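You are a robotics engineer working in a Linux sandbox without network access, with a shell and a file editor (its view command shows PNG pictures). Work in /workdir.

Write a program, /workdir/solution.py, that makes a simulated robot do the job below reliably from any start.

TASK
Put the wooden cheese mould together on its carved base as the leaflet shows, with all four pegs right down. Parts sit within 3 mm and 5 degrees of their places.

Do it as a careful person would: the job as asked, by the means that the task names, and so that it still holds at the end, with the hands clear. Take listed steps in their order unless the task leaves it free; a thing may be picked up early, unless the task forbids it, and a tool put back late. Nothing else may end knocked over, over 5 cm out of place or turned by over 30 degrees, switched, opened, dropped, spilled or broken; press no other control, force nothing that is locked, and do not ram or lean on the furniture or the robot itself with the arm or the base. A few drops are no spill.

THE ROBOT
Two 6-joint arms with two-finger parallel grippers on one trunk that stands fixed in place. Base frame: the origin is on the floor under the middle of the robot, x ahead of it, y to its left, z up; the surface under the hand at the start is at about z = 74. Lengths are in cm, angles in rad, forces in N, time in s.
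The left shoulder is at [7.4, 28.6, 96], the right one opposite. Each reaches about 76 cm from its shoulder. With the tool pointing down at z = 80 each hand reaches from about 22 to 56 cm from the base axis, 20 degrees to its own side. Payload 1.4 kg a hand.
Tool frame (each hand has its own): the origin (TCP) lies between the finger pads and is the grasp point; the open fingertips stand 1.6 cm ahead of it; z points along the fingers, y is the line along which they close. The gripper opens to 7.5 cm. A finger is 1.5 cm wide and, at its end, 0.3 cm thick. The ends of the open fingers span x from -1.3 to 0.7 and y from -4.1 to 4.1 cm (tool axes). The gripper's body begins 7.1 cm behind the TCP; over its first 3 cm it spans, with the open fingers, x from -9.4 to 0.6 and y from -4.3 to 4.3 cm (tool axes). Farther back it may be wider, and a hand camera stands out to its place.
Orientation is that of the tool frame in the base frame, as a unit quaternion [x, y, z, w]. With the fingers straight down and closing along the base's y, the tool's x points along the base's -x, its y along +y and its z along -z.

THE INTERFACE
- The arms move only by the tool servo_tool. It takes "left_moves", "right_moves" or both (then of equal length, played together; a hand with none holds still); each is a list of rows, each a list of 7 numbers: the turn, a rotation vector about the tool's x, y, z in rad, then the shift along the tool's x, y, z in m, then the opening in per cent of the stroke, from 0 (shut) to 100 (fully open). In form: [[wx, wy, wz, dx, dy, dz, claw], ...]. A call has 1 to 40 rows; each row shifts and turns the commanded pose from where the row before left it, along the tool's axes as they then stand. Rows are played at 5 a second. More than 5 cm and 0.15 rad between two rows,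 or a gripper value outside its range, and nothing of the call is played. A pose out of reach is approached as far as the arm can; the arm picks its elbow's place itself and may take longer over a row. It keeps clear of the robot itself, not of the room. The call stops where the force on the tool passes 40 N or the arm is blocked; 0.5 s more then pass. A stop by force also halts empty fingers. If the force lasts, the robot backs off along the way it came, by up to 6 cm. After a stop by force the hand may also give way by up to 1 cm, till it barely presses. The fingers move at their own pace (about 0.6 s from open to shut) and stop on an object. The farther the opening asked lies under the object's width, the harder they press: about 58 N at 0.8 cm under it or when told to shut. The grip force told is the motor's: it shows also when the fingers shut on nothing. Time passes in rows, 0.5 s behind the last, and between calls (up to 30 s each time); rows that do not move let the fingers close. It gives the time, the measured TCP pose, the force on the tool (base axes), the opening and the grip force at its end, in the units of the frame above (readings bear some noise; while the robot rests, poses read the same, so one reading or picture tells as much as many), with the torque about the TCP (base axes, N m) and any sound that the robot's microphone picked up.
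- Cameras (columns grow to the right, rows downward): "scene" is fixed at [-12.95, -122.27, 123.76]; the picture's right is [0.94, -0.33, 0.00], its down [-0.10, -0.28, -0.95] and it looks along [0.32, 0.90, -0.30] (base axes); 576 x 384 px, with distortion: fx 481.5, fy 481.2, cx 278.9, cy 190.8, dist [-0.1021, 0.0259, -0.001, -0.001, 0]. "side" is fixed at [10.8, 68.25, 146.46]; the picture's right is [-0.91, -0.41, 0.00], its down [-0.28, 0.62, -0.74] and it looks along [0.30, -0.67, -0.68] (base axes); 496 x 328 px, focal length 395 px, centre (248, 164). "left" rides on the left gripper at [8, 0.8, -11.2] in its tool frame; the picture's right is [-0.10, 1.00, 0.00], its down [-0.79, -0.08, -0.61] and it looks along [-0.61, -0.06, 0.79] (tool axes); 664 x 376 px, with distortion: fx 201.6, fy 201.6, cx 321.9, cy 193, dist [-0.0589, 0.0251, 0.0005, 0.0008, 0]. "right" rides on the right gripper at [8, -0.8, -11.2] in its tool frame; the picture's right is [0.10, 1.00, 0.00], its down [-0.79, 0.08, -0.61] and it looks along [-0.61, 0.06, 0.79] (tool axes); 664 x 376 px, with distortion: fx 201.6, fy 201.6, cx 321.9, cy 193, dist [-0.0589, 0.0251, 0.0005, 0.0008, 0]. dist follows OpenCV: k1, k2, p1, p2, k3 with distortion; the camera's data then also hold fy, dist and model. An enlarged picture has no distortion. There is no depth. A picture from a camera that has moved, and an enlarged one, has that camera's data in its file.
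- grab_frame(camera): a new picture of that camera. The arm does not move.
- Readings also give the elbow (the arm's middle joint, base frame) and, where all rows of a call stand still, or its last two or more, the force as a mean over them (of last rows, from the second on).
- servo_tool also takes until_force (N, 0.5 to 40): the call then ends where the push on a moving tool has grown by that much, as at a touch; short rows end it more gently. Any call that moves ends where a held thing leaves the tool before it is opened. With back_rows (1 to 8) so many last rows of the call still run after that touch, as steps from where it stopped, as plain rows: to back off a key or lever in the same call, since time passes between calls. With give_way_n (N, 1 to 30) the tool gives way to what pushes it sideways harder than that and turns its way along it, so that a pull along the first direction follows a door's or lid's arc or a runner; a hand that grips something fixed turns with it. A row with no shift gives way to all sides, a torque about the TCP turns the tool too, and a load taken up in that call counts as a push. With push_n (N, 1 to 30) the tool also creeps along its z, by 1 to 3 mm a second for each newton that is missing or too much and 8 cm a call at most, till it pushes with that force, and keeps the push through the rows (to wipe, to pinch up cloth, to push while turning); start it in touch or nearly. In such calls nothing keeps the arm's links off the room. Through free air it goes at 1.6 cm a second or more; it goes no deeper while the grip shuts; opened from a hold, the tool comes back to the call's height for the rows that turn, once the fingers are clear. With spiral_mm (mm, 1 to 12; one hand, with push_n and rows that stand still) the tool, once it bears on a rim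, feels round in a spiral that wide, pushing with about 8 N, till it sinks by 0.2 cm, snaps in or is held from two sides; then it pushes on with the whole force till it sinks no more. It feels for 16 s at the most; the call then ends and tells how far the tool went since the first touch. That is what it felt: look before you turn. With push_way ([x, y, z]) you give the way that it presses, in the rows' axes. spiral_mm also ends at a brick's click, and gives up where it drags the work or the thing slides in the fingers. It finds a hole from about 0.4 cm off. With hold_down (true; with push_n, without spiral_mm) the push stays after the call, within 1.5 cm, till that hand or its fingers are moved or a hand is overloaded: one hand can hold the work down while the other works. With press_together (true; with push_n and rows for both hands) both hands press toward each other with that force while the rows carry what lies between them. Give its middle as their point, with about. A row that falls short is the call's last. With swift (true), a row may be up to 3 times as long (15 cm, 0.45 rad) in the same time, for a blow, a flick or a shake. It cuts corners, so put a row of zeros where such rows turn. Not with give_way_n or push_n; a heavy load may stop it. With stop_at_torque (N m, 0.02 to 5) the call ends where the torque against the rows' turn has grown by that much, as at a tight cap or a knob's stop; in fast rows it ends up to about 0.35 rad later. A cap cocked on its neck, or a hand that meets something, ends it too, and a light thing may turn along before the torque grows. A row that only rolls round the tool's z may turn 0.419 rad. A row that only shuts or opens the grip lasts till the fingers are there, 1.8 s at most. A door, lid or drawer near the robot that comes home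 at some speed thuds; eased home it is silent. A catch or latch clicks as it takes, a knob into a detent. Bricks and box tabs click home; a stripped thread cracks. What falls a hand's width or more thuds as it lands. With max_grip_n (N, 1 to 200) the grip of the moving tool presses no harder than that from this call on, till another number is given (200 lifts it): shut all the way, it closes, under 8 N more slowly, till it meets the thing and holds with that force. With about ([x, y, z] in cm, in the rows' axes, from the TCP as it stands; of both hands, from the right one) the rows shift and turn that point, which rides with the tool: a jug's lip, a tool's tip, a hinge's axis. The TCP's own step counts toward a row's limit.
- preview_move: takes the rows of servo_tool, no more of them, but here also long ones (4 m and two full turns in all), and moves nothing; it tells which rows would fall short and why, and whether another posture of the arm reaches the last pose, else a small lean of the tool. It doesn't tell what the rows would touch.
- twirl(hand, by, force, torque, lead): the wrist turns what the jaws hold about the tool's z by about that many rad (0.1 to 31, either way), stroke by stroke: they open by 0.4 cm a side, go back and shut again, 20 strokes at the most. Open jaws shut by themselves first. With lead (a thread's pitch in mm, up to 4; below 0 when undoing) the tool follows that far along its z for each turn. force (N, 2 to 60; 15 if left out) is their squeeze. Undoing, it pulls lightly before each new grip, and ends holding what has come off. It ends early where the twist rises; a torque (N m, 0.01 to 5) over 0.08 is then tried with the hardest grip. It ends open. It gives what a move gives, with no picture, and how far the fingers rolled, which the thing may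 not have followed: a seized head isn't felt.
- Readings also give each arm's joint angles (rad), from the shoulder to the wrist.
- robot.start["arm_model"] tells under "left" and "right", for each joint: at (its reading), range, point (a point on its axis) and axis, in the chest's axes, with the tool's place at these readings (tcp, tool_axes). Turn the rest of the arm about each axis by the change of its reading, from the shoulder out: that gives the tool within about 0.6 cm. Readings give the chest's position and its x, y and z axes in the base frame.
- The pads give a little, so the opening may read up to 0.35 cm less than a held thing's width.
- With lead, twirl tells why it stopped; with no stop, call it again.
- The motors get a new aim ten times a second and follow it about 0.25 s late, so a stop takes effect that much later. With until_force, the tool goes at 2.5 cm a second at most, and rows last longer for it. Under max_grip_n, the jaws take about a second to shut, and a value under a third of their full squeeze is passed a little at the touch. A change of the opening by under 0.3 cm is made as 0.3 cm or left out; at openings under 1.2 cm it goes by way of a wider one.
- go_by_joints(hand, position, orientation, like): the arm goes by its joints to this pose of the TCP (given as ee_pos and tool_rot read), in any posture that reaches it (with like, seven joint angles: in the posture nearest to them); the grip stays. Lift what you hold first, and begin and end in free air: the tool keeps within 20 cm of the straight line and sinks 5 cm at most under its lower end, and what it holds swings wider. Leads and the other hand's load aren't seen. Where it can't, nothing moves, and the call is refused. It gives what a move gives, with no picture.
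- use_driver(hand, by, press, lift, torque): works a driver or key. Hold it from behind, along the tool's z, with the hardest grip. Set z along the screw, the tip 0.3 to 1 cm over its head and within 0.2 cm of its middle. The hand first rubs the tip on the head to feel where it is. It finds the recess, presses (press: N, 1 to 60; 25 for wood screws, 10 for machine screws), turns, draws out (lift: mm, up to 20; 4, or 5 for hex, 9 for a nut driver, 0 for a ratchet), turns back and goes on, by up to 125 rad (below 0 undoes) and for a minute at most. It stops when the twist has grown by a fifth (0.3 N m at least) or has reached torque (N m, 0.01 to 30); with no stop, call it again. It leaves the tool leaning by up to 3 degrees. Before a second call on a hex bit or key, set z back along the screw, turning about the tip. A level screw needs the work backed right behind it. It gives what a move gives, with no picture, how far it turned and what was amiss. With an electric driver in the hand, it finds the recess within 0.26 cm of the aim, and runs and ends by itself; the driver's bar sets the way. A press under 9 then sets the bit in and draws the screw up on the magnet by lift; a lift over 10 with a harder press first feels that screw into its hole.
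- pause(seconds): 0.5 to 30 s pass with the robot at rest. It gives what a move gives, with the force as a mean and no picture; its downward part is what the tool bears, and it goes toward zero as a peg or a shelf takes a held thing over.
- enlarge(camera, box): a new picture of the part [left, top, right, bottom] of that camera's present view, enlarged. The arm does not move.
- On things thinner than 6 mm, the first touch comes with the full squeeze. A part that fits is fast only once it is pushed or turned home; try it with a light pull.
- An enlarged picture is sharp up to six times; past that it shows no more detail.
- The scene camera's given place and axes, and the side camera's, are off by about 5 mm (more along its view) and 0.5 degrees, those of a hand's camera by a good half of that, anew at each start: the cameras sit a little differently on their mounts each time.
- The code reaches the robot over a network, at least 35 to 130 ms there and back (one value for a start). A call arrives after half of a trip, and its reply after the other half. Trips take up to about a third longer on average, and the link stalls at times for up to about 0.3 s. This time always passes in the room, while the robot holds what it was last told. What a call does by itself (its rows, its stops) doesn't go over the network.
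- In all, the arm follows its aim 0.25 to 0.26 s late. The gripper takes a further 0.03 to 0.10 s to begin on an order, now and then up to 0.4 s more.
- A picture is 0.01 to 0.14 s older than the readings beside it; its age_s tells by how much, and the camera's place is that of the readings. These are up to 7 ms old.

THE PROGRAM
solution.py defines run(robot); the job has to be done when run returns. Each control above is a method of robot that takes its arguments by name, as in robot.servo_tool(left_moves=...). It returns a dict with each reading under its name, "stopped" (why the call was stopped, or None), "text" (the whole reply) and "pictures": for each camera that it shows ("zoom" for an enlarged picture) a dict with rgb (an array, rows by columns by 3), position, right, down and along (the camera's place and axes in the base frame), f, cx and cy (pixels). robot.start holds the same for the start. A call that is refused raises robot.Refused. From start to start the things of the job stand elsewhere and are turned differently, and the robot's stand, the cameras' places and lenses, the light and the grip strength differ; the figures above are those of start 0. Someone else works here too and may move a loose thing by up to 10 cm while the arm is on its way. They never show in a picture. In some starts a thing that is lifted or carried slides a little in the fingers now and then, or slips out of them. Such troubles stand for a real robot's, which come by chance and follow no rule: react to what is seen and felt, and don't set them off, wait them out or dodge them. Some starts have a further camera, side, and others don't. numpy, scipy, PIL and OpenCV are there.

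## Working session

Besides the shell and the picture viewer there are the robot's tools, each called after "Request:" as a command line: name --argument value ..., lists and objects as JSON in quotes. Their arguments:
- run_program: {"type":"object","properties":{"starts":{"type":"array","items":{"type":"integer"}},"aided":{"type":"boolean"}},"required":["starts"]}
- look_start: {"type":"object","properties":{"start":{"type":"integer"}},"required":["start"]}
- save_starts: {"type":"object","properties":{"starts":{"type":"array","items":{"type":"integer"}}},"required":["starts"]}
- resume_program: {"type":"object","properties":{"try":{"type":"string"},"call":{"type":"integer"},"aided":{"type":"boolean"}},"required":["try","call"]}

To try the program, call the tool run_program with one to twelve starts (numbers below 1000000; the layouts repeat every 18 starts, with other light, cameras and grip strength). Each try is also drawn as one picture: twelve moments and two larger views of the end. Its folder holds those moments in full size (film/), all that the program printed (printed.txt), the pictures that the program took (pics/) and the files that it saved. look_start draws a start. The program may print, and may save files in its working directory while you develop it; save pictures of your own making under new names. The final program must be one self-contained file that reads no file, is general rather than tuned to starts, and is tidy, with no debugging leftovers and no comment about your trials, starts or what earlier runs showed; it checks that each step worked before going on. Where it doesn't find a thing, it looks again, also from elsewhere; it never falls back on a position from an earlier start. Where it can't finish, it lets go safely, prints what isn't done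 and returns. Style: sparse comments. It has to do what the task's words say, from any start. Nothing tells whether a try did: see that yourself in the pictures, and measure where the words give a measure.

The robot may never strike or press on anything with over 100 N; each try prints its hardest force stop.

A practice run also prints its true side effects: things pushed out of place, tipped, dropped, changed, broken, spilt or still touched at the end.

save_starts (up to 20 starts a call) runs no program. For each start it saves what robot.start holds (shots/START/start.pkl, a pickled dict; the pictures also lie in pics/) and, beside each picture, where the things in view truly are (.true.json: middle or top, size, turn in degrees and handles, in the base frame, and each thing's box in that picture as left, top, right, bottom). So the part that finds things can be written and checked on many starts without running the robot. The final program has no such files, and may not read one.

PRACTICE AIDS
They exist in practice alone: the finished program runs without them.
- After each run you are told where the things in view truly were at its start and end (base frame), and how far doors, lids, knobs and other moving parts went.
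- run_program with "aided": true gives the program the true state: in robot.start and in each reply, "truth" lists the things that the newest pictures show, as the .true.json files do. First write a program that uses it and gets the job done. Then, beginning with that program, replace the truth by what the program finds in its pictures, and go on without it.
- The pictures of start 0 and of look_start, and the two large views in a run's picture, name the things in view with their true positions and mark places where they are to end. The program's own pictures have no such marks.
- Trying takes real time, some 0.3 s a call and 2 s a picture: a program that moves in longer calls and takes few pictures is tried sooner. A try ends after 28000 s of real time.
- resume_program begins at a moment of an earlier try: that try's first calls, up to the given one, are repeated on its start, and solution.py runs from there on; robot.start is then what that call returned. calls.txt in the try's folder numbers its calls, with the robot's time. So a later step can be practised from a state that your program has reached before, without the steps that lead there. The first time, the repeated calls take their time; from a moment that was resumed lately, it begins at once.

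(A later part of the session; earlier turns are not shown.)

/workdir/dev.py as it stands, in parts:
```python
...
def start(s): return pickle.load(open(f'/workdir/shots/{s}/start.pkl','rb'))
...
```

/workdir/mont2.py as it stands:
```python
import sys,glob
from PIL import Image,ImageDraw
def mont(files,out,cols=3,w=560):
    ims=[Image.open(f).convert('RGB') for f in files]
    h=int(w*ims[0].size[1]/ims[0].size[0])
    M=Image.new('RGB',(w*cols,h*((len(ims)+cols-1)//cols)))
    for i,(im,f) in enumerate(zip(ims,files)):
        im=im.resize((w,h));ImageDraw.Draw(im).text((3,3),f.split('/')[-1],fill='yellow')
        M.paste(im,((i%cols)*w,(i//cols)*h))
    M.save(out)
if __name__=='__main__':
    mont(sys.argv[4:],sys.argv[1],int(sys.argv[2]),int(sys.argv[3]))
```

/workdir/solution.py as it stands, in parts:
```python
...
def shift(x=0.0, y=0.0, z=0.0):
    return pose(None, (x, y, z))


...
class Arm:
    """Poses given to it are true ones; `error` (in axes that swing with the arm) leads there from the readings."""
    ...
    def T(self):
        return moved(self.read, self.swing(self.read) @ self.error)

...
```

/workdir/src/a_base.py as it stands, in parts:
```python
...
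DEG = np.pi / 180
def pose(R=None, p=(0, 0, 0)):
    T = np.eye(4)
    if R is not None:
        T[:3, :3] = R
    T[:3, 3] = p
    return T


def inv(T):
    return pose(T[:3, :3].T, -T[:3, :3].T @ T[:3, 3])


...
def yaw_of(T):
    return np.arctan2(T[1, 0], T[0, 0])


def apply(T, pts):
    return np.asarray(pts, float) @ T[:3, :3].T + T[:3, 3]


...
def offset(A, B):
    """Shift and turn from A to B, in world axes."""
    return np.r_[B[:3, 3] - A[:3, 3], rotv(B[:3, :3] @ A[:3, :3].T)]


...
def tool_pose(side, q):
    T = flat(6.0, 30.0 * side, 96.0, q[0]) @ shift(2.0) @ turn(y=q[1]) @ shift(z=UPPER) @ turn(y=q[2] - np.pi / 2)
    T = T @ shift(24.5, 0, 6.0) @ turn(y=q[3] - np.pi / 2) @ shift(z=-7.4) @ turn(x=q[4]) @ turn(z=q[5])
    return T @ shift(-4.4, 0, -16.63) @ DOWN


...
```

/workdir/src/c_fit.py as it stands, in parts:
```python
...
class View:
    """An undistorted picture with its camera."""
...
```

```bash
cd /workdir && n=$(grep -n "MOVE peg" runs/033_start15/log.txt | head -1 | cut -d: -f1); tail -n +$n runs/033_start15/log.txt | grep -v "tenon\|  slott\|look\|   peg\|settle\|slide miss" | cut -c1-135
```

```text
[151 240s] MOVE peg [28.13  2.64] seat [7.20 5.82] risk 3.0 left skew 0 hold [0.24 0.00 7.01] tilt -20 yaw 98
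[152 242s]    claw 2.9 2.87
[158 252s]    claw 0 1.54
[159 255s] >> put_peg
[161 262s]        HELD peg 1.00 [  7.05   5.95  10.39   0.41  -0.09 149.70] true-est [-0.06  0.02  0.01] grip [0.12 0.01 7.11]
[163 265s]        HELD peg 0.93 [  6.95   5.78   7.32   0.82  -0.09 149.91] true-est [-0.01 -0.05 -0.02] grip [0.12 0.01 7.12]
[165 267s]        HELD peg 0.91 [  7.37   6.04   8.18  -0.74   1.04 150.06] true-est [ 0.01 -0.01 -0.08] grip [ 0.11 -0.00  7.09]
[167 270s]        HELD peg 0.81 [  7.33   5.91   6.72  -0.64   0.57 149.90] true-est [-0.05  0.05 -0.02] grip [ 0.11 -0.00  7.09]
[172 275s]        HELD peg 0.76 [  7.26   5.95   5.94  -0.51   0.26 149.91] true-est [ 0.00  0.01 -0.04] grip [ 0.11 -0.00  7.09]
[173 277s]    sink 1.21 [-0.16 -0.02 -0.60] F [-0.9, 1.0, 1.0]
[174 279s]    press [-0.00 -0.00 -4.00] moved [ 0.10  0.02 -0.33] F [1.6, -0.2, 5.0]
[175 280s]    press [-0.00 -0.00 -7.00] moved [ 0.08 -0.12 -0.41] F [1.9, 0.6, 9.7]
[177 282s]        HELD peg 0.75 [  7.44   5.83   4.88  -0.64   1.12 149.86] true-est [-0.04  0.05 -0.08] grip [ 0.11 -0.00  7.09]
[178 284s]    press [-0.00 -0.00 -8.00] moved [-0.15  0.07 -0.31] F [-2.9, 1.0, 8.2]
[179 285s]    press [ -0.00  -0.00 -12.00] moved [-0.02  0.03 -0.46] F [0.6, 0.0, 13.6]
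[180 287s]    press [ -0.00  -0.00 -16.00] moved [-0.24  0.09 -1.63] F [-0.7, 0.2, 13.8]
[181 288s]    press [ -0.00  -0.00 -16.00] moved [ 0.05  0.02 -0.74] F [1.5, -0.3, 18.3]
[183 290s]        HELD peg 1.00 [  7.46   5.81   2.29   0.11   0.74 149.87] true-est [-0.03 -0.01 -0.08] grip [ 0.11 -0.00  7.09]
[184 291s]    press [ -0.00  -0.00 -20.00] moved [-0.57  0.25 -0.75] F [-0.3, 0.3, 20.2]
[186 293s]        HELD peg 1.00 [  7.50   5.80   2.28   0.01   0.79 149.84] true-est [-0.00  0.08 -0.08] grip [ 0.11 -0.00  7.09]
[187 294s]    press [ -0.00  -0.00 -24.00] moved [-0.58  0.30 -0.87] F [-1.9, 0.3, 24.3]
[189 296s]        HELD peg 1.00 [  7.59   5.79   2.27  -0.05   0.91 149.80] true-est [-0.09  0.09 -0.07] grip [ 0.11 -0.00  7.09]
[190 298s]    press [ -0.00  -0.00 -28.00] moved [-0.89  0.40 -1.46] F [-0.1, -0.7, 27.4]
[192 300s]        HELD peg 1.00 [  7.65   5.77   2.27  -0.12   1.06 149.81] true-est [-0.06  0.05 -0.06] grip [ 0.11 -0.00  7.09]
[193 302s]    press [ -0.00  -0.00 -32.00] moved [-0.91  0.47 -1.54] F [-0.8, -0.4, 29.9]
[195 303s]        HELD peg 0.78 [  7.74   5.75   2.26  -0.12   1.21 149.83] true-est [-0.14  0.06 -0.06] grip [ 0.11 -0.00  7.09]
[196 305s] >> release
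[197 306s]    claw 2.9 2.93
[199 309s] MOVE peg [27.56  6.56] seat [ 7.20 -5.82] risk 1.0 left skew 0 hold [0.18 0.00 7.03] tilt -15 yaw -142
[206 325s]    claw 0 1.57
[207 328s] >> put_peg
[209 334s]        HELD peg 1.00 [  7.14  -6.13   9.53  -1.69  -1.07 -89.48] true-est [-0.11  0.07  0.07] grip [0.06 0.00 6.88]
[211 336s]        HELD peg 0.93 [  6.87  -5.92   7.50  -0.72  -0.25 -89.58] true-est [-0.03  0.09  0.00] grip [0.05 0.00 6.88]
[214 339s]        HELD peg 0.82 [  7.13  -5.44   7.25   0.52   5.11 -89.64] true-est [-0.01  0.04  0.66] grip [-0.37  0.02  7.55]
[216 341s]        HELD peg 0.69 [  7.21  -5.86   6.01   0.14   0.15 -89.48] true-est [0.04 0.03 0.69] grip [-0.37  0.02  7.55]
[219 344s]        HELD peg 0.74 [  7.31  -5.78   5.67  -0.08   0.42 -89.54] true-est [-0.01  0.05  0.73] grip [-0.37  0.02  7.55]
[220 346s]    sink 1.09 [-0.09  0.14 -0.90] F [1.4, -1.3, 2.6]
[221 348s]    press [-0.00 -0.00 -4.00] moved [-0.06 -0.12 -0.13] F [1.2, -1.0, 6.3]
[222 349s]    press [-0.00 -0.00 -7.00] moved [-0.00 -0.07 -0.10] F [-0.8, -0.4, 9.1]
[224 351s]        HELD peg 0.74 [  7.08  -5.75   4.75  -0.49   0.51 -89.51] true-est [-0.02  0.06  0.75] grip [-0.37  0.02  7.55]
[225 352s]    press [-0.00 -0.00 -8.00] moved [ 0.03 -0.09 -0.27] F [0.6, -1.5, 10.8]
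[226 354s]    press [ -0.00  -0.00 -12.00] moved [-0.04 -0.06 -0.12] F [-1.4, 0.8, 14.4]
[227 356s]    press [ -0.00  -0.00 -16.00] moved [ 0.02 -0.01 -0.09] F [-0.7, -0.1, 19.2]
[228 357s]    press [ -0.00  -0.00 -20.00] moved [-0.19  0.06 -0.25] F [0.0, -0.2, 21.4]
[229 359s]    press [ -0.00  -0.00 -24.00] moved [ 0.42  0.19 -0.34] F [1.3, 0.8, 24.5]
[230 361s] STOPPED stopped in row 5 (left hand): the force on the tool passed its limit at 42 N (the readings are from after the stop);
[230 361s] TROUBLE stopped in row 5 (left hand): the force on the tool passed its limit at 42 N (the readings are from after the stop);
```

```bash
cd /workdir && grep -l spiral exp/*.py; python3 - <<'E'
import cv2,numpy as np,glob
ims=[]
for n in (269,275,277,284,291,302):
    im=cv2.imread(f'runs/033_start3/fit{n}.jpg');print(im.shape);ims.append(im)
h=min(i.shape[0] for i in ims);w=min(i.shape[1] for i in ims)
ims=[cv2.resize(i[int(h*.1):int(h*.7),w//2-130:w//2+130],None,fx=2,fy=2,interpolation=cv2.INTER_CUBIC) for i in ims]
cv2.imwrite('v/a.png',np.vstack([np.hstack(ims[:3]),np.hstack(ims[3:])]))
E
grep -A5 "^\[275 " runs/033_start3/log.txt | cut -c1-130 | head -12
```

```text
(377, 664, 3)
(377, 664, 3)
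(377, 664, 3)
(377, 664, 3)
(377, 664, 3)
(377, 664, 3)
[275 437s] look right base 0.89 [ 44.21  -3.08 129.85] err [0.13] [-0.71 -1.29] f 568 
[275 437s]             tenon 0.95 [  -0.02   -5.83    1.38    0.23   -0.31 -179.77] true-est [-0.03 -0.04  0.02]
[275 437s]             slott 0.00 [  5.61   0.01   1.40   0.00   0.01 -88.63] true-est [0.17 0.02 0.20]
[275 437s]             tenon 0.89 [-0.16  5.83  1.40 -0.24 -0.26  0.20] true-est [0.07 0.00 0.20]
[275 437s]             slott 0.88 [ -5.96  -0.01   1.41   0.49  -0.03 -89.51] true-est [-0.01  0.02 -0.01]
[275 437s]             peg 0.00 [ -7.40  -5.79   2.58  -0.86  -0.69 -89.99] true-est [ 0.18 -0.12 -0.28]
[275 437s]        HELD peg 0.79 [-7.52  5.74  5.31  0.02  0.57 -0.82] true-est [-0.10 -0.02  0.09] grip [-0.16 -0.01  7.40]
[275 437s]             peg 0.00 [  7.20  -5.84   2.29  -0.44   0.39 180.00] true-est [-0.09  0.15  0.01]
[276 439s]    sink -0.60 [-0.18  0.18  0.25] F [0.8, -0.3, -0.3]
[277 439s] look right base 0.92 [ 44.27  -3.09 129.86] err [0.08] [-0.60 -1.25] f 551 
[277 439s]             tenon 0.96 [  -0.02   -5.81    1.39    0.30   -0.38 -179.61] true-est [0.02 0.02 0.01]
[277 439s]             slott 0.00 [  5.61   0.01   1.40   0.00   0.01 -88.63] true-est [0.31 0.04 0.00]
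```

View /workdir/v/a.png

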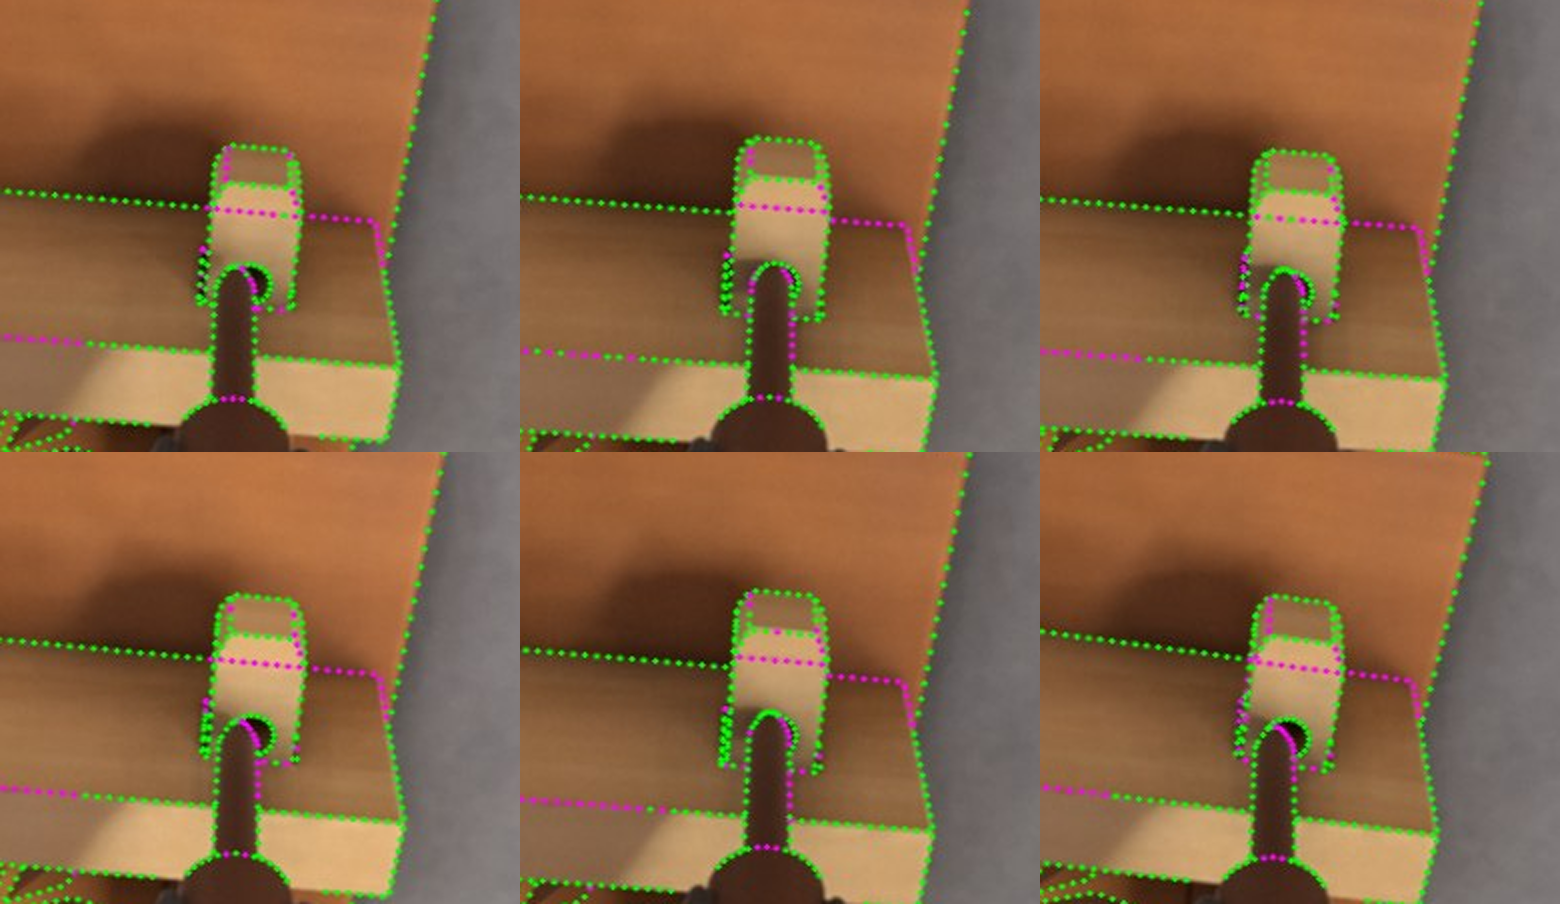

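```bash
cd /workdir && n=$(grep -n "MOVE peg" runs/033_start3/log.txt | tail -1 | cut -d: -f1); tail -n +$n runs/033_start3/log.txt | grep "tenon.*  5\.[789]\|HELD" | sed -n '1,44p' | awk '{ $1=$1 } 1' | cut -c1-110
```

```text
[256 416s] tenon 0.88 [-0.22 5.81 1.40 -0.00 -0.04 0.11] true-est [ 0.19 -0.03 -0.00]
[256 416s] HELD peg 1.00 [-6.90 6.01 10.42 -0.02 -1.39 -3.37] true-est [ 0.28 0.04 -0.12] grip [-0.11 -0.01 7.
[258 418s] tenon 0.93 [-0.29 5.83 1.42 -0.07 -0.05 0.22] true-est [ 0.26 -0.05 -0.02]
[258 418s] HELD peg 0.99 [-7.47 5.64 8.23 -0.45 -0.56 0.09] true-est [ 0.36 -0.03 -0.03] grip [-0.12 -0.01 7.3
[259 418s] tenon 0.90 [-0.03 5.82 1.42 -0.09 0.04 -0.06] true-est [ 0.00 -0.04 -0.02]
[259 418s] HELD peg 0.98 [-7.11 5.69 8.01 -0.77 0.64 -0.29] true-est [-0.08 -0.10 0.19] grip [-0.16 -0.01 7.40
[261 422s] tenon 0.92 [-0.02 5.82 1.42 -0.10 0.09 -0.02] true-est [-0.01 -0.04 -0.02]
[261 422s] HELD peg 0.94 [-7.67 5.67 6.32 -0.49 0.74 -0.10] true-est [-0.10 0.00 0.08] grip [-0.16 -0.01 7.40]
[265 425s] tenon 0.93 [-0.03 5.83 1.43 -0.03 0.12 0.01] true-est [-0.00 -0.05 -0.03]
[265 425s] HELD peg 0.90 [-7.50 5.50 6.02 -0.69 0.29 -0.23] true-est [-0.14 -0.05 0.08] grip [-0.16 -0.01 7.40
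[269 429s] tenon 0.91 [-0.01 5.82 1.43 -0.14 0.08 -0.01] true-est [-0.02 -0.05 -0.03]
[269 429s] HELD peg 0.91 [-7.60 5.56 6.03 -0.71 0.57 -0.83] true-est [-0.15 -0.04 0.07] grip [-0.16 -0.01 7.40
[275 437s] tenon 0.89 [-0.16 5.83 1.40 -0.24 -0.26 0.20] true-est [0.07 0.00 0.20]
[275 437s] HELD peg 0.79 [-7.52 5.74 5.31 0.02 0.57 -0.82] true-est [-0.10 -0.02 0.09] grip [-0.16 -0.01 7.40]
[277 439s] tenon 0.94 [-0.05 5.83 1.42 -0.28 0.02 0.23] true-est [ 0.02 -0.06 -0.02]
[277 439s] HELD peg 0.79 [-7.55 5.68 5.64 -0.32 0.42 -0.84] true-est [-0.04 -0.12 -0.04] grip [-0.08 -0.01 7.2
[281 443s] tenon 0.94 [-0.07 5.83 1.43 -0.19 0.10 0.28] true-est [ 0.03 -0.06 -0.03]
[281 443s] HELD peg 0.81 [-7.58 5.51 6.02 -0.68 0.31 0.16] true-est [-0.06 -0.05 -0.02] grip [-0.08 -0.01 7.25
[284 446s] tenon 0.93 [-0.07 5.82 1.43 -0.15 0.13 0.24] true-est [ 0.04 -0.05 -0.03]
[284 446s] HELD peg 0.79 [-7.56 5.53 6.00 -0.62 0.14 -0.13] true-est [-0.02 0.01 -0.10] grip [-0.08 -0.01 7.25
[291 455s] tenon 0.92 [-0.24 5.82 1.41 -0.24 -0.22 0.40] true-est [ 0.01 -0.01 0.19]
[291 455s] HELD peg 0.75 [-7.71 5.69 5.46 -0.03 0.70 -0.24] true-est [-0.06 0.00 -0.06] grip [-0.08 -0.01 7.25
[294 459s] tenon 0.88 [-0.08 5.81 1.41 -0.03 -0.01 0.39] true-est [-0.02 0.03 -0.01]
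[294 459s] HELD peg 0.98 [-7.69 5.75 7.66 0.55 -0.73 -0.17] true-est [-0.07 0.04 -0.06] grip [-0.07 -0.00 7.30
[296 461s] tenon 0.91 [-0.12 5.79 1.45 -0.19 0.24 0.40] true-est [ 0.00 0.04 -0.05]
[296 461s] HELD peg 0.99 [-7.66 5.83 7.96 0.36 -0.28 -0.12] true-est [-0.07 0.03 0.04] grip [-0.12 -0.01 7.36]
[298 463s] tenon 0.90 [-0.10 5.81 1.43 -0.20 0.16 0.36] true-est [-0.01 0.02 -0.03]
[298 463s] HELD peg 0.89 [-7.68 5.82 6.47 -0.40 -0.15 -0.40] true-est [-0.06 -0.00 0.03] grip [-0.12 -0.01 7.3
[302 467s] tenon 0.89 [-0.12 5.82 1.44 -0.12 0.18 0.35] true-est [ 0.00 0.01 -0.04]
[302 467s] HELD peg 0.83 [-7.46 5.54 5.83 -0.43 -0.89 2.40] true-est [-0.11 -0.07 0.07] grip [-0.12 -0.01 7.36
[306 471s] tenon 0.94 [-0.11 5.82 1.44 -0.17 0.16 0.37] true-est [-0.00 0.01 -0.04]
[306 471s] HELD peg 0.80 [-7.55 5.50 5.85 -0.62 -0.71 -0.35] true-est [-0.12 0.02 0.05] grip [-0.12 -0.01 7.36
[313 480s] tenon 0.86 [-0.29 5.81 1.41 -0.14 -0.15 0.41] true-est [ 0.05 -0.00 0.29]
[313 480s] HELD peg 0.82 [-7.87 5.68 5.37 -0.10 0.25 -0.36] true-est [-0.15 -0.03 0.03] grip [-0.12 -0.01 7.36
[315 482s] tenon 0.91 [-0.28 5.82 1.41 -0.19 -0.21 0.42] true-est [ 0.04 -0.01 0.29]
[315 482s] HELD peg 0.89 [-7.96 5.58 5.79 -0.59 0.45 -0.39] true-est [-0.06 -0.10 -0.19] grip [-0.06 -0.01 7.2
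[318 485s] tenon 0.92 [-0.28 5.83 1.41 -0.10 -0.19 0.49] true-est [ 0.04 -0.01 0.29]
[318 485s] HELD peg 0.84 [-7.73 5.51 5.76 -0.54 -0.18 1.09] true-est [-0.11 -0.00 -0.16] grip [-0.06 -0.01 7.2
[321 488s] tenon 0.93 [-0.29 5.83 1.41 -0.06 -0.20 0.50] true-est [ 0.05 -0.01 0.29]
[321 488s] HELD peg 0.80 [-7.80 5.54 5.77 -0.51 -0.14 0.69] true-est [-0.04 -0.03 -0.17] grip [-0.06 -0.01 7.2
[329 498s] tenon 0.86 [-0.32 5.82 1.40 -0.29 -0.27 0.55] true-est [-0.05 -0.03 0.30]
[329 498s] HELD peg 0.85 [-7.89 5.72 5.53 -0.16 0.21 0.29] true-est [-0.07 0.00 -0.13] grip [-0.06 -0.01 7.24]
[332 502s] tenon 0.91 [-0.33 5.82 1.40 -0.12 -0.20 0.56] true-est [-0.04 -0.02 0.30]
[332 502s] HELD peg 0.99 [-7.74 5.78 7.43 0.55 -0.57 0.11] true-est [-0.17 -0.00 -0.03] grip [-0.11 -0.01 7.37
```

```bash
cd /workdir && cat > t14.py <<'E'
from dev import *
import pickle
f=open(sys.argv[1],'rb');L=[]
while True:
    try: L.append(pickle.load(f))
    except EOFError: break
a,b=int(sys.argv[2]),int(sys.argv[3]);prev=None
for i,(tag,st) in enumerate(L[:-1]):
    if tag[0]!='look' or not a<=st['calls']<=b: continue
    arm=st['arms'][tag[1]=='right'];nx=L[i+1][1]
    B0=st['things'][tag[2]][1];B1=nx['things'][tag[2]][1]
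    tip=(arm['read']@arm['grip'])[:3,3]
    surprise=apply(inv(B1),tip)-apply(inv(B0),tip)
    if prev is not None: print(st['calls']+1,'dq',(arm['q']-prev)/DEG,'surprise(base)',surprise[:2],'world',(B1[:3,:3]@surprise)[:2],'dyaw %.2f'%((yaw_of(B0)-yaw_of(B1))/DEG))
    prev=arm['q']
print('q',prev/DEG)
E
python3 t14.py runs/033_start3/states.pkl 255 330
```

```text
258 dq [-0.11  0.68  3.99 -5.   -1.25  3.54] surprise(base) [ 0.01 -0.02] world [0.01 0.02] dyaw 0.08
259 dq [-0.31  0.13 -0.16 -0.13 -0.04  0.14] surprise(base) [0.52 0.12] world [-0.43  0.32] dyaw -0.40
261 dq [-0.4   1.29  1.91 -2.59  0.19  0.72] surprise(base) [-0.1  -0.08] world [ 0.13 -0.02] dyaw 0.10
265 dq [-0.1   0.3   0.03 -0.49  0.5  -0.15] surprise(base) [0.06 0.01] world [-0.05  0.04] dyaw 0.10
269 dq [ 0.1   0.02  0.01 -0.1  -0.23 -0.52] surprise(base) [-0.06  0.06] world [-0.01 -0.09] dyaw -0.20
275 dq [-0.17  0.97  0.17 -0.31  0.22  0.01] surprise(base) [ 0.11 -0.04] world [-0.04  0.11] dyaw 0.18
277 dq [-0.04 -0.34  0.02  0.    0.08 -0.  ] surprise(base) [0.04 0.04] world [-0.06  0.01] dyaw -0.01
281 dq [ 0.05 -0.54  0.01  0.16  0.04  0.99] surprise(base) [-0.08 -0.03] world [ 0.08 -0.04] dyaw -0.01
284 dq [-0.02  0.    0.02  0.03  0.05 -0.3 ] surprise(base) [ 0.01 -0.03] world [0.01 0.03] dyaw 0.02
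291 dq [-0.1   0.67  0.31 -0.54 -0.27 -0.07] surprise(base) [ 0.02 -0.  ] world [-0.01  0.02] dyaw 0.04
294 dq [-0.5  -0.67 -4.26  5.48  0.69  0.59] surprise(base) [ 0.02 -0.05] world [0.02 0.04] dyaw 0.01
296 dq [ 0.1  -0.47 -0.05  0.56 -0.02  0.08] surprise(base) [-0.05 -0.06] world [ 0.08 -0.01] dyaw -0.09
298 dq [ 0.17  0.03  3.48 -4.22 -0.06 -0.38] surprise(base) [-0.11  0.12] world [-0.02 -0.16] dyaw -0.11
302 dq [-0.29  0.83 -0.02 -0.44  0.68  2.98] surprise(base) [ 0.14 -0.01] world [-0.08  0.11] dyaw 0.15
306 dq [-0.01 -0.04  0.04 -0.49 -0.11 -2.92] surprise(base) [ 0.01 -0.04] world [0.02 0.03] dyaw 0.13
313 dq [-0.07  0.56  0.38 -0.48 -0.67  0.1 ] surprise(base) [ 0.01 -0.01] world [0.01 0.01] dyaw -0.06
315 dq [-0.03 -0.43  0.   -0.05 -0.02  0.01] surprise(base) [0.05 0.05] world [-0.07  0.01] dyaw -0.01
318 dq [ 0.01  0.07 -0.05  0.21  0.5   1.43] surprise(base) [-0.03 -0.03] world [ 0.04 -0.01] dyaw 0.06
321 dq [-0.   -0.01 -0.04  0.14 -0.1  -0.36] surprise(base) [-0.   -0.01] world [0.01 0.01] dyaw -0.03
329 dq [-0.01  0.42  0.07 -0.12 -0.13 -0.36] surprise(base) [-0.01  0.05] world [-0.03 -0.04] dyaw -0.03
q [ 27.6   36.9   81.    64.49   5.87 102.7 ]
```

```bash
cd /workdir && cat > t15.py <<'E'
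from dev import *
f=open('runs/033_start3/states.pkl','rb');L=[]
while True:
    try: L.append(pickle.load(f))
    except EOFError: break
for tag,st in L:
    if tag[0]=='look' and st['calls'] in (264,268):
        B=[t for t in st['things'] if t[0]=='base'][0][1]
        print(st['calls'],B[:3,:3].round(3).tolist())
        for t in st['things']:
            if t[0]=='tenon wall': print((inv(B)@t[1]).round(3)[:3].tolist())
        a=st['arms'][1];print(a['grip'].round(3)[:3].tolist(),np.linalg.det(a['grip']),np.linalg.det(B))
E
python3 t15.py; grep "^\[26[4-9]\|^\[270" runs/033_start3/log.txt | grep "look\|settle" | cut -c1-120
```

```text
264 [[-0.642, -0.767, -0.0], [0.767, -0.642, 0.0], [-0.0, 0.0, 1.0]]
[[-1.0, -0.0, 0.008, -0.067], [0.0, -1.0, 0.008, -5.848], [0.008, 0.008, 1.0, 1.376]]
[[1.0, 0.0, 0.002, -0.025], [-0.0, 1.0, 0.002, 5.816], [-0.002, -0.002, 1.0, 1.425]]
[[-0.996, -0.0, -0.087, 0.489], [0.0, 1.0, -0.002, 0.03], [0.087, -0.002, -0.996, 7.389]] 1.0000000000000087 0.9999999999999989
268 [[-0.641, -0.768, -0.0], [0.768, -0.641, 0.0], [-0.0, 0.0, 1.0]]
[[-1.0, -0.0, 0.009, -0.065], [0.0, -1.0, 0.007, -5.847], [0.009, 0.007, 1.0, 1.37]]
[[1.0, -0.0, 0.002, -0.029], [0.0, 1.0, 0.001, 5.826], [-0.002, -0.001, 1.0, 1.433]]
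[[-0.996, -0.0, -0.087, 0.489], [0.0, 1.0, -0.002, 0.03], [0.087, -0.002, -0.996, 7.389]] 1.0000000000000109 0.9999999999999989
[264 425s]    settle True 3 [-0.25 -0.11 -0.55] [-0.21  0.58  0.15]
[265 425s] look right base 0.88 [ 44.16  -3.06 129.83] err [0.09] [-0.35 -1.14] f 555 
[268 429s]    settle True 3 [-0.22 -0.12 -0.52] [0.03 0.73 0.47]
[269 429s] look right base 0.90 [ 44.14  -2.97 130.03] err [0.09] [-0.36 -1.15] f 555 
[270 431s]    settle True 1 [-0.15 -0.15 -0.48] [-0.49  0.42  0.82]
```

```bash
cd /workdir && cat >> t15.py <<'E'
for tag,st in L:
    if tag[0]=='look' and st['calls'] in (260,264,268,274):
        B=[t for t in st['things'] if t[0]=='base'][0][1]
        a=Arm.__new__(Arm);vars(a).update(st['arms'][1])
        print(st['calls'],(inv(B)@a.T@a.grip)[:3,3],[ (inv(B)@t[1]@shift(-7.2,0,4.1))[:3,3] for t in st['things'] if t[0]=='tenon wall'])
E
python3 t15.py | tail -4; grep -n "def mouth" -A3 solution.py
```

```text
260 [-7.25  5.83  6.29] [array([ 7.13, -5.83,  5.44]), array([-7.23,  5.83,  5.53])]
264 [-7.29  5.56  6.08] [array([ 7.17, -5.82,  5.42]), array([-7.22,  5.83,  5.54])]
268 [-7.27  5.58  6.07] [array([ 7.17, -5.82,  5.41]), array([-7.22,  5.83,  5.55])]
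274 [-7.31  5.88  5.3 ] [array([ 7.18, -5.82,  5.41]), array([-7.21,  5.84,  5.54])]
1141:        def mouth():
1142-            return flat(*(wall.T @ hole)[:3, 3], yaw_of(base.T @ way))
1143-
1144-        def goal(up):
```

```bash
cd /workdir && ls runs/033_start3/pics | head -8; cat > t16.py <<'E'
from dev import *
run=sys.argv[1]
f=open(run+'/states.pkl','rb');L=[]
while True:
    try: L.append(pickle.load(f))
    except EOFError: break
L=[l for l in L if l[0][0]=='look']
js=sorted(glob.glob(run+'/pics/*_zoom.json'))[2:]
print(len(L),len(js))
for (tag,st),j in list(zip(L,js))[::int(sys.argv[2])]:
    p=json.load(open(j));a=st['arms'][tag[1]=='right']
    R=np.array([p['right'],p['down'],p['along']]).T
    C=pose(R,p['position'])
    print(st['calls'],tag[1][0],'cam in tool',(inv(a['read'])@C)[:3,3],'assumed',a['camera_as_read'][:3,3],'q',(a['q']/DEG).round())
E
python3 t16.py runs/033_start3 6; head -c 600 $(ls runs/033_start3/pics/*zoom.json | head -1)
```

```text
000_left.json
000_left.png
000_right.json
000_right.png
000_scene.json
000_scene.png
000_side.json
000_side.png
109 109
5 l cam in tool [  7.96   0.76 -11.17] assumed [  8.05   0.79 -11.16] q [-16.   9. 133.  59. -20. -76.]
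31 l cam in tool [  8.03   0.73 -11.18] assumed [  8.05   0.79 -11.16] q [-34.  60.  47.  65.  -4. -18.]
60 r cam in tool [  8.12  -0.87 -11.07] assumed [  7.84  -0.82 -11.06] q [39. 43. 84. 58.  5. 91.]
85 r cam in tool [  7.92  -0.91 -11.05] assumed [  7.84  -0.82 -11.06] q [23. 59. 48. 66.  2. 17.]
102 r cam in tool [  7.92  -0.92 -11.02] assumed [  7.84  -0.82 -11.06] q [24. 57. 58. 56.  2. 15.]
118 l cam in tool [  7.99   0.74 -11.16] assumed [  8.05   0.79 -11.16] q [-16.   5. 138.  38.  -4. -45.]
136 l cam in tool [  8.04   0.81 -11.2 ] assumed [  8.05   0.79 -11.16] q [-35.  43.  85.  54.   5.  71.]
152 r cam in tool [  8.11  -0.93 -11.08] assumed [  7.84  -0.82 -11.06] q [ 52.  11. 127.  28.  19.  51.]
171 r cam in tool [  7.97  -0.91 -11.05] assumed [  7.84  -0.82 -11.06] q [27. 53. 54. 51.  4. 12.]
197 r cam in tool [  7.97  -0.92 -10.99] assumed [  7.84  -0.82 -11.06] q [26. 54. 52. 53.  5. 12.]
218 l cam in tool [  8.01   0.72 -11.2 ] assumed [  8.05   0.79 -11.16] q [-32.  46.  63.  65.  -4. -21.]
242 r cam in tool [  7.87  -0.67 -11.03] assumed [  7.84  -0.82 -11.06] q [ 48.  12. 118.  53.  -6. -96.]
264 r cam in tool [  8.15  -0.87 -11.03] assumed [  7.84  -0.82 -11.06] q [ 28.  36.  81.  65.   5. 101.]
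290 r cam in tool [  8.11  -0.88 -11.06] assumed [  7.84  -0.82 -11.06] q [ 28.  37.  81.  64.   5. 102.]
312 r cam in tool [  8.11  -0.89 -11.05] assumed [  7.84  -0.82 -11.06] q [ 28.  37.  81.  64.   6. 102.]
333 r cam in tool [  8.15  -0.89 -11.05] assumed [  7.84  -0.82 -11.06] q [ 28.  36.  77.  70.   6. 103.]
355 r cam in tool [  8.1   -0.9  -11.05] assumed [  7.84  -0.82 -11.06] q [ 27.  37.  80.  65.   6. 102.]
377 r cam in tool [  8.14  -0.87 -11.06] assumed [  7.84  -0.82 -11.06] q [ 27.  37.  80.  65.   6. 105.]
406 r cam in tool [  8.12  -0.9  -11.08] assumed [  7.84  -0.82 -11.06] q [ 27.  37.  81.  65.   6. 103.]
{"position": [23.41, 12.29, 106.79], "right": [0.1058, 0.9943, 0.0108], "down": [0.7819, -0.0899, 0.6169], "along": [0.6144, -0.0568, -0.787], "f": 698.6, "cx": 333.7, "cy": 172.4, "age_s": 0.111}
```

```bash
cd /workdir && cat > t17.py <<'E'
from dev import *
np.set_printoptions(precision=2,suppress=True,linewidth=200,floatmode='fixed')
for s in range(18):
    st=start(s);o=[]
    for name,side in (('left',1),('right',-1)):
        q=(np.delete(st[name+'_joint angles'],2)-(0,0,0,0,np.pi/2,0))*(-side,1,1,1,side,side)
        T=pose(Rot.from_quat(st[name+'_tool_rot']).as_matrix(),st[name+'_ee_pos'])
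        d=offset(tool_pose(side,q),T);C=View(st['pictures'][name]).C
        o+=[d[:3],d[3:]/DEG,(inv(T)@C)[:3,3]]
    print(s,np.array(st['chest position']),*o)
E
python3 t17.py
```

```text
0 [-0.02 -0.01 96.01] [ 0.05 -0.03  0.06] [-0.16 -0.01  0.00] [  8.05   0.72 -11.19] [-0.02 -0.03  0.01] [-0.05  0.03 -0.11] [  7.91  -0.67 -11.05]
1 [ 0.02  0.01 95.99] [-0.03 -0.03 -0.02] [-0.03  0.06 -0.06] [  7.98   0.84 -11.18] [-0.04 -0.03  0.01] [ 0.00 -0.03 -0.01] [  8.10  -0.82 -11.06]
2 [-0.00  0.01 96.01] [0.00 0.01 0.04] [-0.05  0.00  0.06] [  8.02   0.85 -11.17] [-0.02  0.02  0.01] [0.04 0.03 0.06] [  8.08  -0.89 -11.07]
3 [-0.00 -0.01 95.99] [ 0.00 -0.01  0.05] [-0.00 -0.06 -0.06] [  8.05   0.79 -11.16] [ 0.01 -0.02 -0.02] [-0.09  0.09 -0.06] [  7.85  -0.83 -11.05]
4 [-0.02 -0.00 96.01] [ 0.06 -0.02 -0.02] [ 0.06 -0.16 -0.00] [  8.00   0.84 -11.22] [ 0.00 -0.02  0.03] [0.04 0.02 0.00] [  8.14  -0.91 -11.05]
5 [-0.00  0.00 96.00] [-0.02 -0.00 -0.01] [ 0.04  0.05 -0.06] [  7.94   0.77 -11.18] [ 0.00 -0.03  0.01] [ 0.00 -0.07  0.06] [  8.06  -0.60 -11.08]
6 [ 0.00 -0.01 96.01] [-0.05 -0.02 -0.01] [-0.03  0.08  0.00] [  7.96   0.83 -11.20] [ 0.00 -0.03 -0.03] [-0.01  0.05 -0.06] [  8.18  -0.82 -11.07]
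7 [-0.01 -0.01 96.02] [-0.02 -0.02  0.02] [ 0.05 -0.08 -0.00] [  7.96   0.75 -11.18] [-0.01 -0.00  0.01] [0.03 0.01 0.06] [  7.94  -0.64 -11.10]
8 [-0.02 -0.00 95.99] [ 0.00 -0.01 -0.01] [0.11 0.09 0.06] [  8.06   0.76 -11.18] [ 0.00 -0.02 -0.04] [ 0.04  0.05 -0.00] [  7.85  -0.76 -11.07]
9 [ 0.00  0.00 96.00] [ 0.04 -0.02  0.03] [ 0.07  0.12 -0.17] [  8.06   0.84 -11.18] [ 0.03  0.01 -0.01] [-0.02  0.04  0.07] [  8.17  -0.90 -11.07]
10 [-0.00 -0.01 96.00] [ 0.02 -0.02  0.04] [ 0.02 -0.13 -0.06] [  8.02   0.74 -11.17] [ 0.06 -0.01 -0.00] [ 0.07 -0.06  0.00] [  7.91  -0.70 -11.09]
11 [-0.01 -0.01 96.00] [ 0.03 -0.03  0.05] [ 0.00 -0.07  0.05] [  8.01   0.74 -11.19] [ 0.03 -0.04 -0.02] [-0.13  0.02 -0.11] [  7.91  -0.70 -11.07]
12 [-0.01  0.00 96.02] [ 0.00 -0.01  0.03] [ 0.03 -0.03 -0.06] [  8.06   0.79 -11.18] [-0.03  0.04 -0.02] [ 0.10  0.11 -0.00] [  7.88  -0.91 -11.04]
13 [ 0.02  0.01 96.01] [ 0.00 -0.04 -0.05] [-0.05 -0.09 -0.17] [  7.96   0.72 -11.19] [-0.01 -0.01  0.03] [-0.03  0.00 -0.06] [  7.97  -0.68 -11.07]
14 [-0.02  0.01 96.01] [-0.02 -0.04  0.01] [-0.05  0.01  0.00] [  7.95   0.81 -11.19] [-0.01  0.01  0.00] [0.00 0.08 0.06] [  8.17  -0.71 -11.05]
15 [-0.02 -0.02 96.01] [ 0.02 -0.04  0.00] [-0.05 -0.01  0.00] [  8.02   0.83 -11.17] [-0.03 -0.01 -0.01] [-0.06  0.13  0.06] [  8.12  -0.87 -11.08]
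16 [ 0.00 -0.00 95.98] [-0.02 -0.02 -0.06] [ 0.08  0.16 -0.06] [  8.04   0.76 -11.19] [0.04 0.00 0.03] [0.08 0.06 0.00] [  7.90  -0.75 -11.07]
17 [-0.00  0.01 95.98] [-0.02 -0.02  0.04] [-0.03 -0.03  0.00] [  8.01   0.82 -11.19] [0.00 0.00 0.05] [-0.07 -0.10  0.06] [  8.00  -0.90 -11.09]
```

```bash
cd /workdir && cat > t16.py <<'E'
from dev import *
np.set_printoptions(precision=2,suppress=True,linewidth=200,floatmode='fixed')
for run in sys.argv[1:]:
    f=open(run+'/states.pkl','rb');L=[]
    while True:
        try: L.append(pickle.load(f))
        except EOFError: break
    L=[l for l in L if l[0][0]=='look']
    js=sorted(glob.glob(run+'/pics/*_zoom.json'))[2:]
    for k,name in enumerate(('left','right')):
        A=[];b=[];Ar=[];br=[]
        for (tag,st),j in zip(L,js):
            if tag[1]!=name: continue
            p=json.load(open(j));a=st['arms'][k];T=a['read']
            u,_,vt=np.linalg.svd(np.array([p['right'],p['down'],p['along']]).T)
            C=pose(u@vt,p['position']);d=offset(T@a['camera_as_read'],C)
            A.append(np.c_[T[:3,:3],np.eye(3)]);b.append(d[:3]);br.append(d[3:]/DEG)
        A=np.vstack(A);b=np.concatenate(b);br=np.concatenate(br)
        for v,t in ((b,'pos'),(br,'rot')):
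            x=np.linalg.lstsq(A,v,rcond=None)[0];print(run[-8:],name,t,'tool',x[:3],'world',x[3:],'rms before %.3f after %.3f'%(np.sqrt((v**2).mean()),(v-A@x).std()))
E
python3 t16.py runs/033_start3 runs/033_start7 runs/033_start15
```

```text
3_start3 left pos tool [-0.04 -0.00  0.00] world [-0.05 -0.02  0.03] rms before 0.039 after 0.014
3_start3 left rot tool [ 0.04 -0.05 -0.04] world [0.02 0.01 0.02] rms before 0.055 after 0.025
3_start3 right pos tool [ 0.15  0.04 -0.12] world [ 0.15 -0.04 -0.12] rms before 0.146 after 0.023
3_start3 right rot tool [-0.00 -0.05 -0.06] world [ 0.03  0.01 -0.07] rms before 0.054 after 0.036
3_start7 left pos tool [0.03 0.05 0.04] world [ 0.02 -0.03  0.04] rms before 0.038 after 0.014
3_start7 left rot tool [0.00 0.09 0.11] world [ 0.02 -0.05  0.03] rms before 0.085 after 0.024
3_start7 right pos tool [ 0.06 -0.13 -0.07] world [ 0.03  0.13 -0.09] rms before 0.061 after 0.025
3_start7 right rot tool [0.04 0.02 0.01] world [ 0.02 -0.07  0.07] rms before 0.058 after 0.035
_start15 left pos tool [-0.01 -0.04  0.02] world [-0.00  0.04  0.03] rms before 0.032 after 0.015
_start15 left rot tool [-0.10  0.06 -0.02] world [-0.07 -0.03 -0.06] rms before 0.083 after 0.028
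_start15 right pos tool [-0.25  0.08 -0.35] world [-0.05 -0.09 -0.39] rms before 0.055 after 0.012
_start15 right rot tool [-0.61  0.00 -1.01] world [-0.02 -0.01 -1.13] rms before 0.054 after 0.024
```

```bash
cd /workdir && python3 mont2.py v/a.png 2 664 runs/033_start15/fit{211,214,216,224}.jpg; grep "^\[21[1-4]" runs/033_start15/log.txt | grep "settle\|HELD" | cut -c1-130
```

```text
[211 336s]        HELD peg 0.93 [  6.87  -5.92   7.50  -0.72  -0.25 -89.58] true-est [-0.03  0.09  0.00] grip [0.05 0.00 6.88]
[213 339s]    settle True 2 [0.13 0.03 0.22] [ 0.19 -0.02 -0.28]
[214 339s]        HELD peg 0.82 [  7.13  -5.44   7.25   0.52   5.11 -89.64] true-est [-0.01  0.04  0.66] grip [-0.37  0.02  7.55]
```

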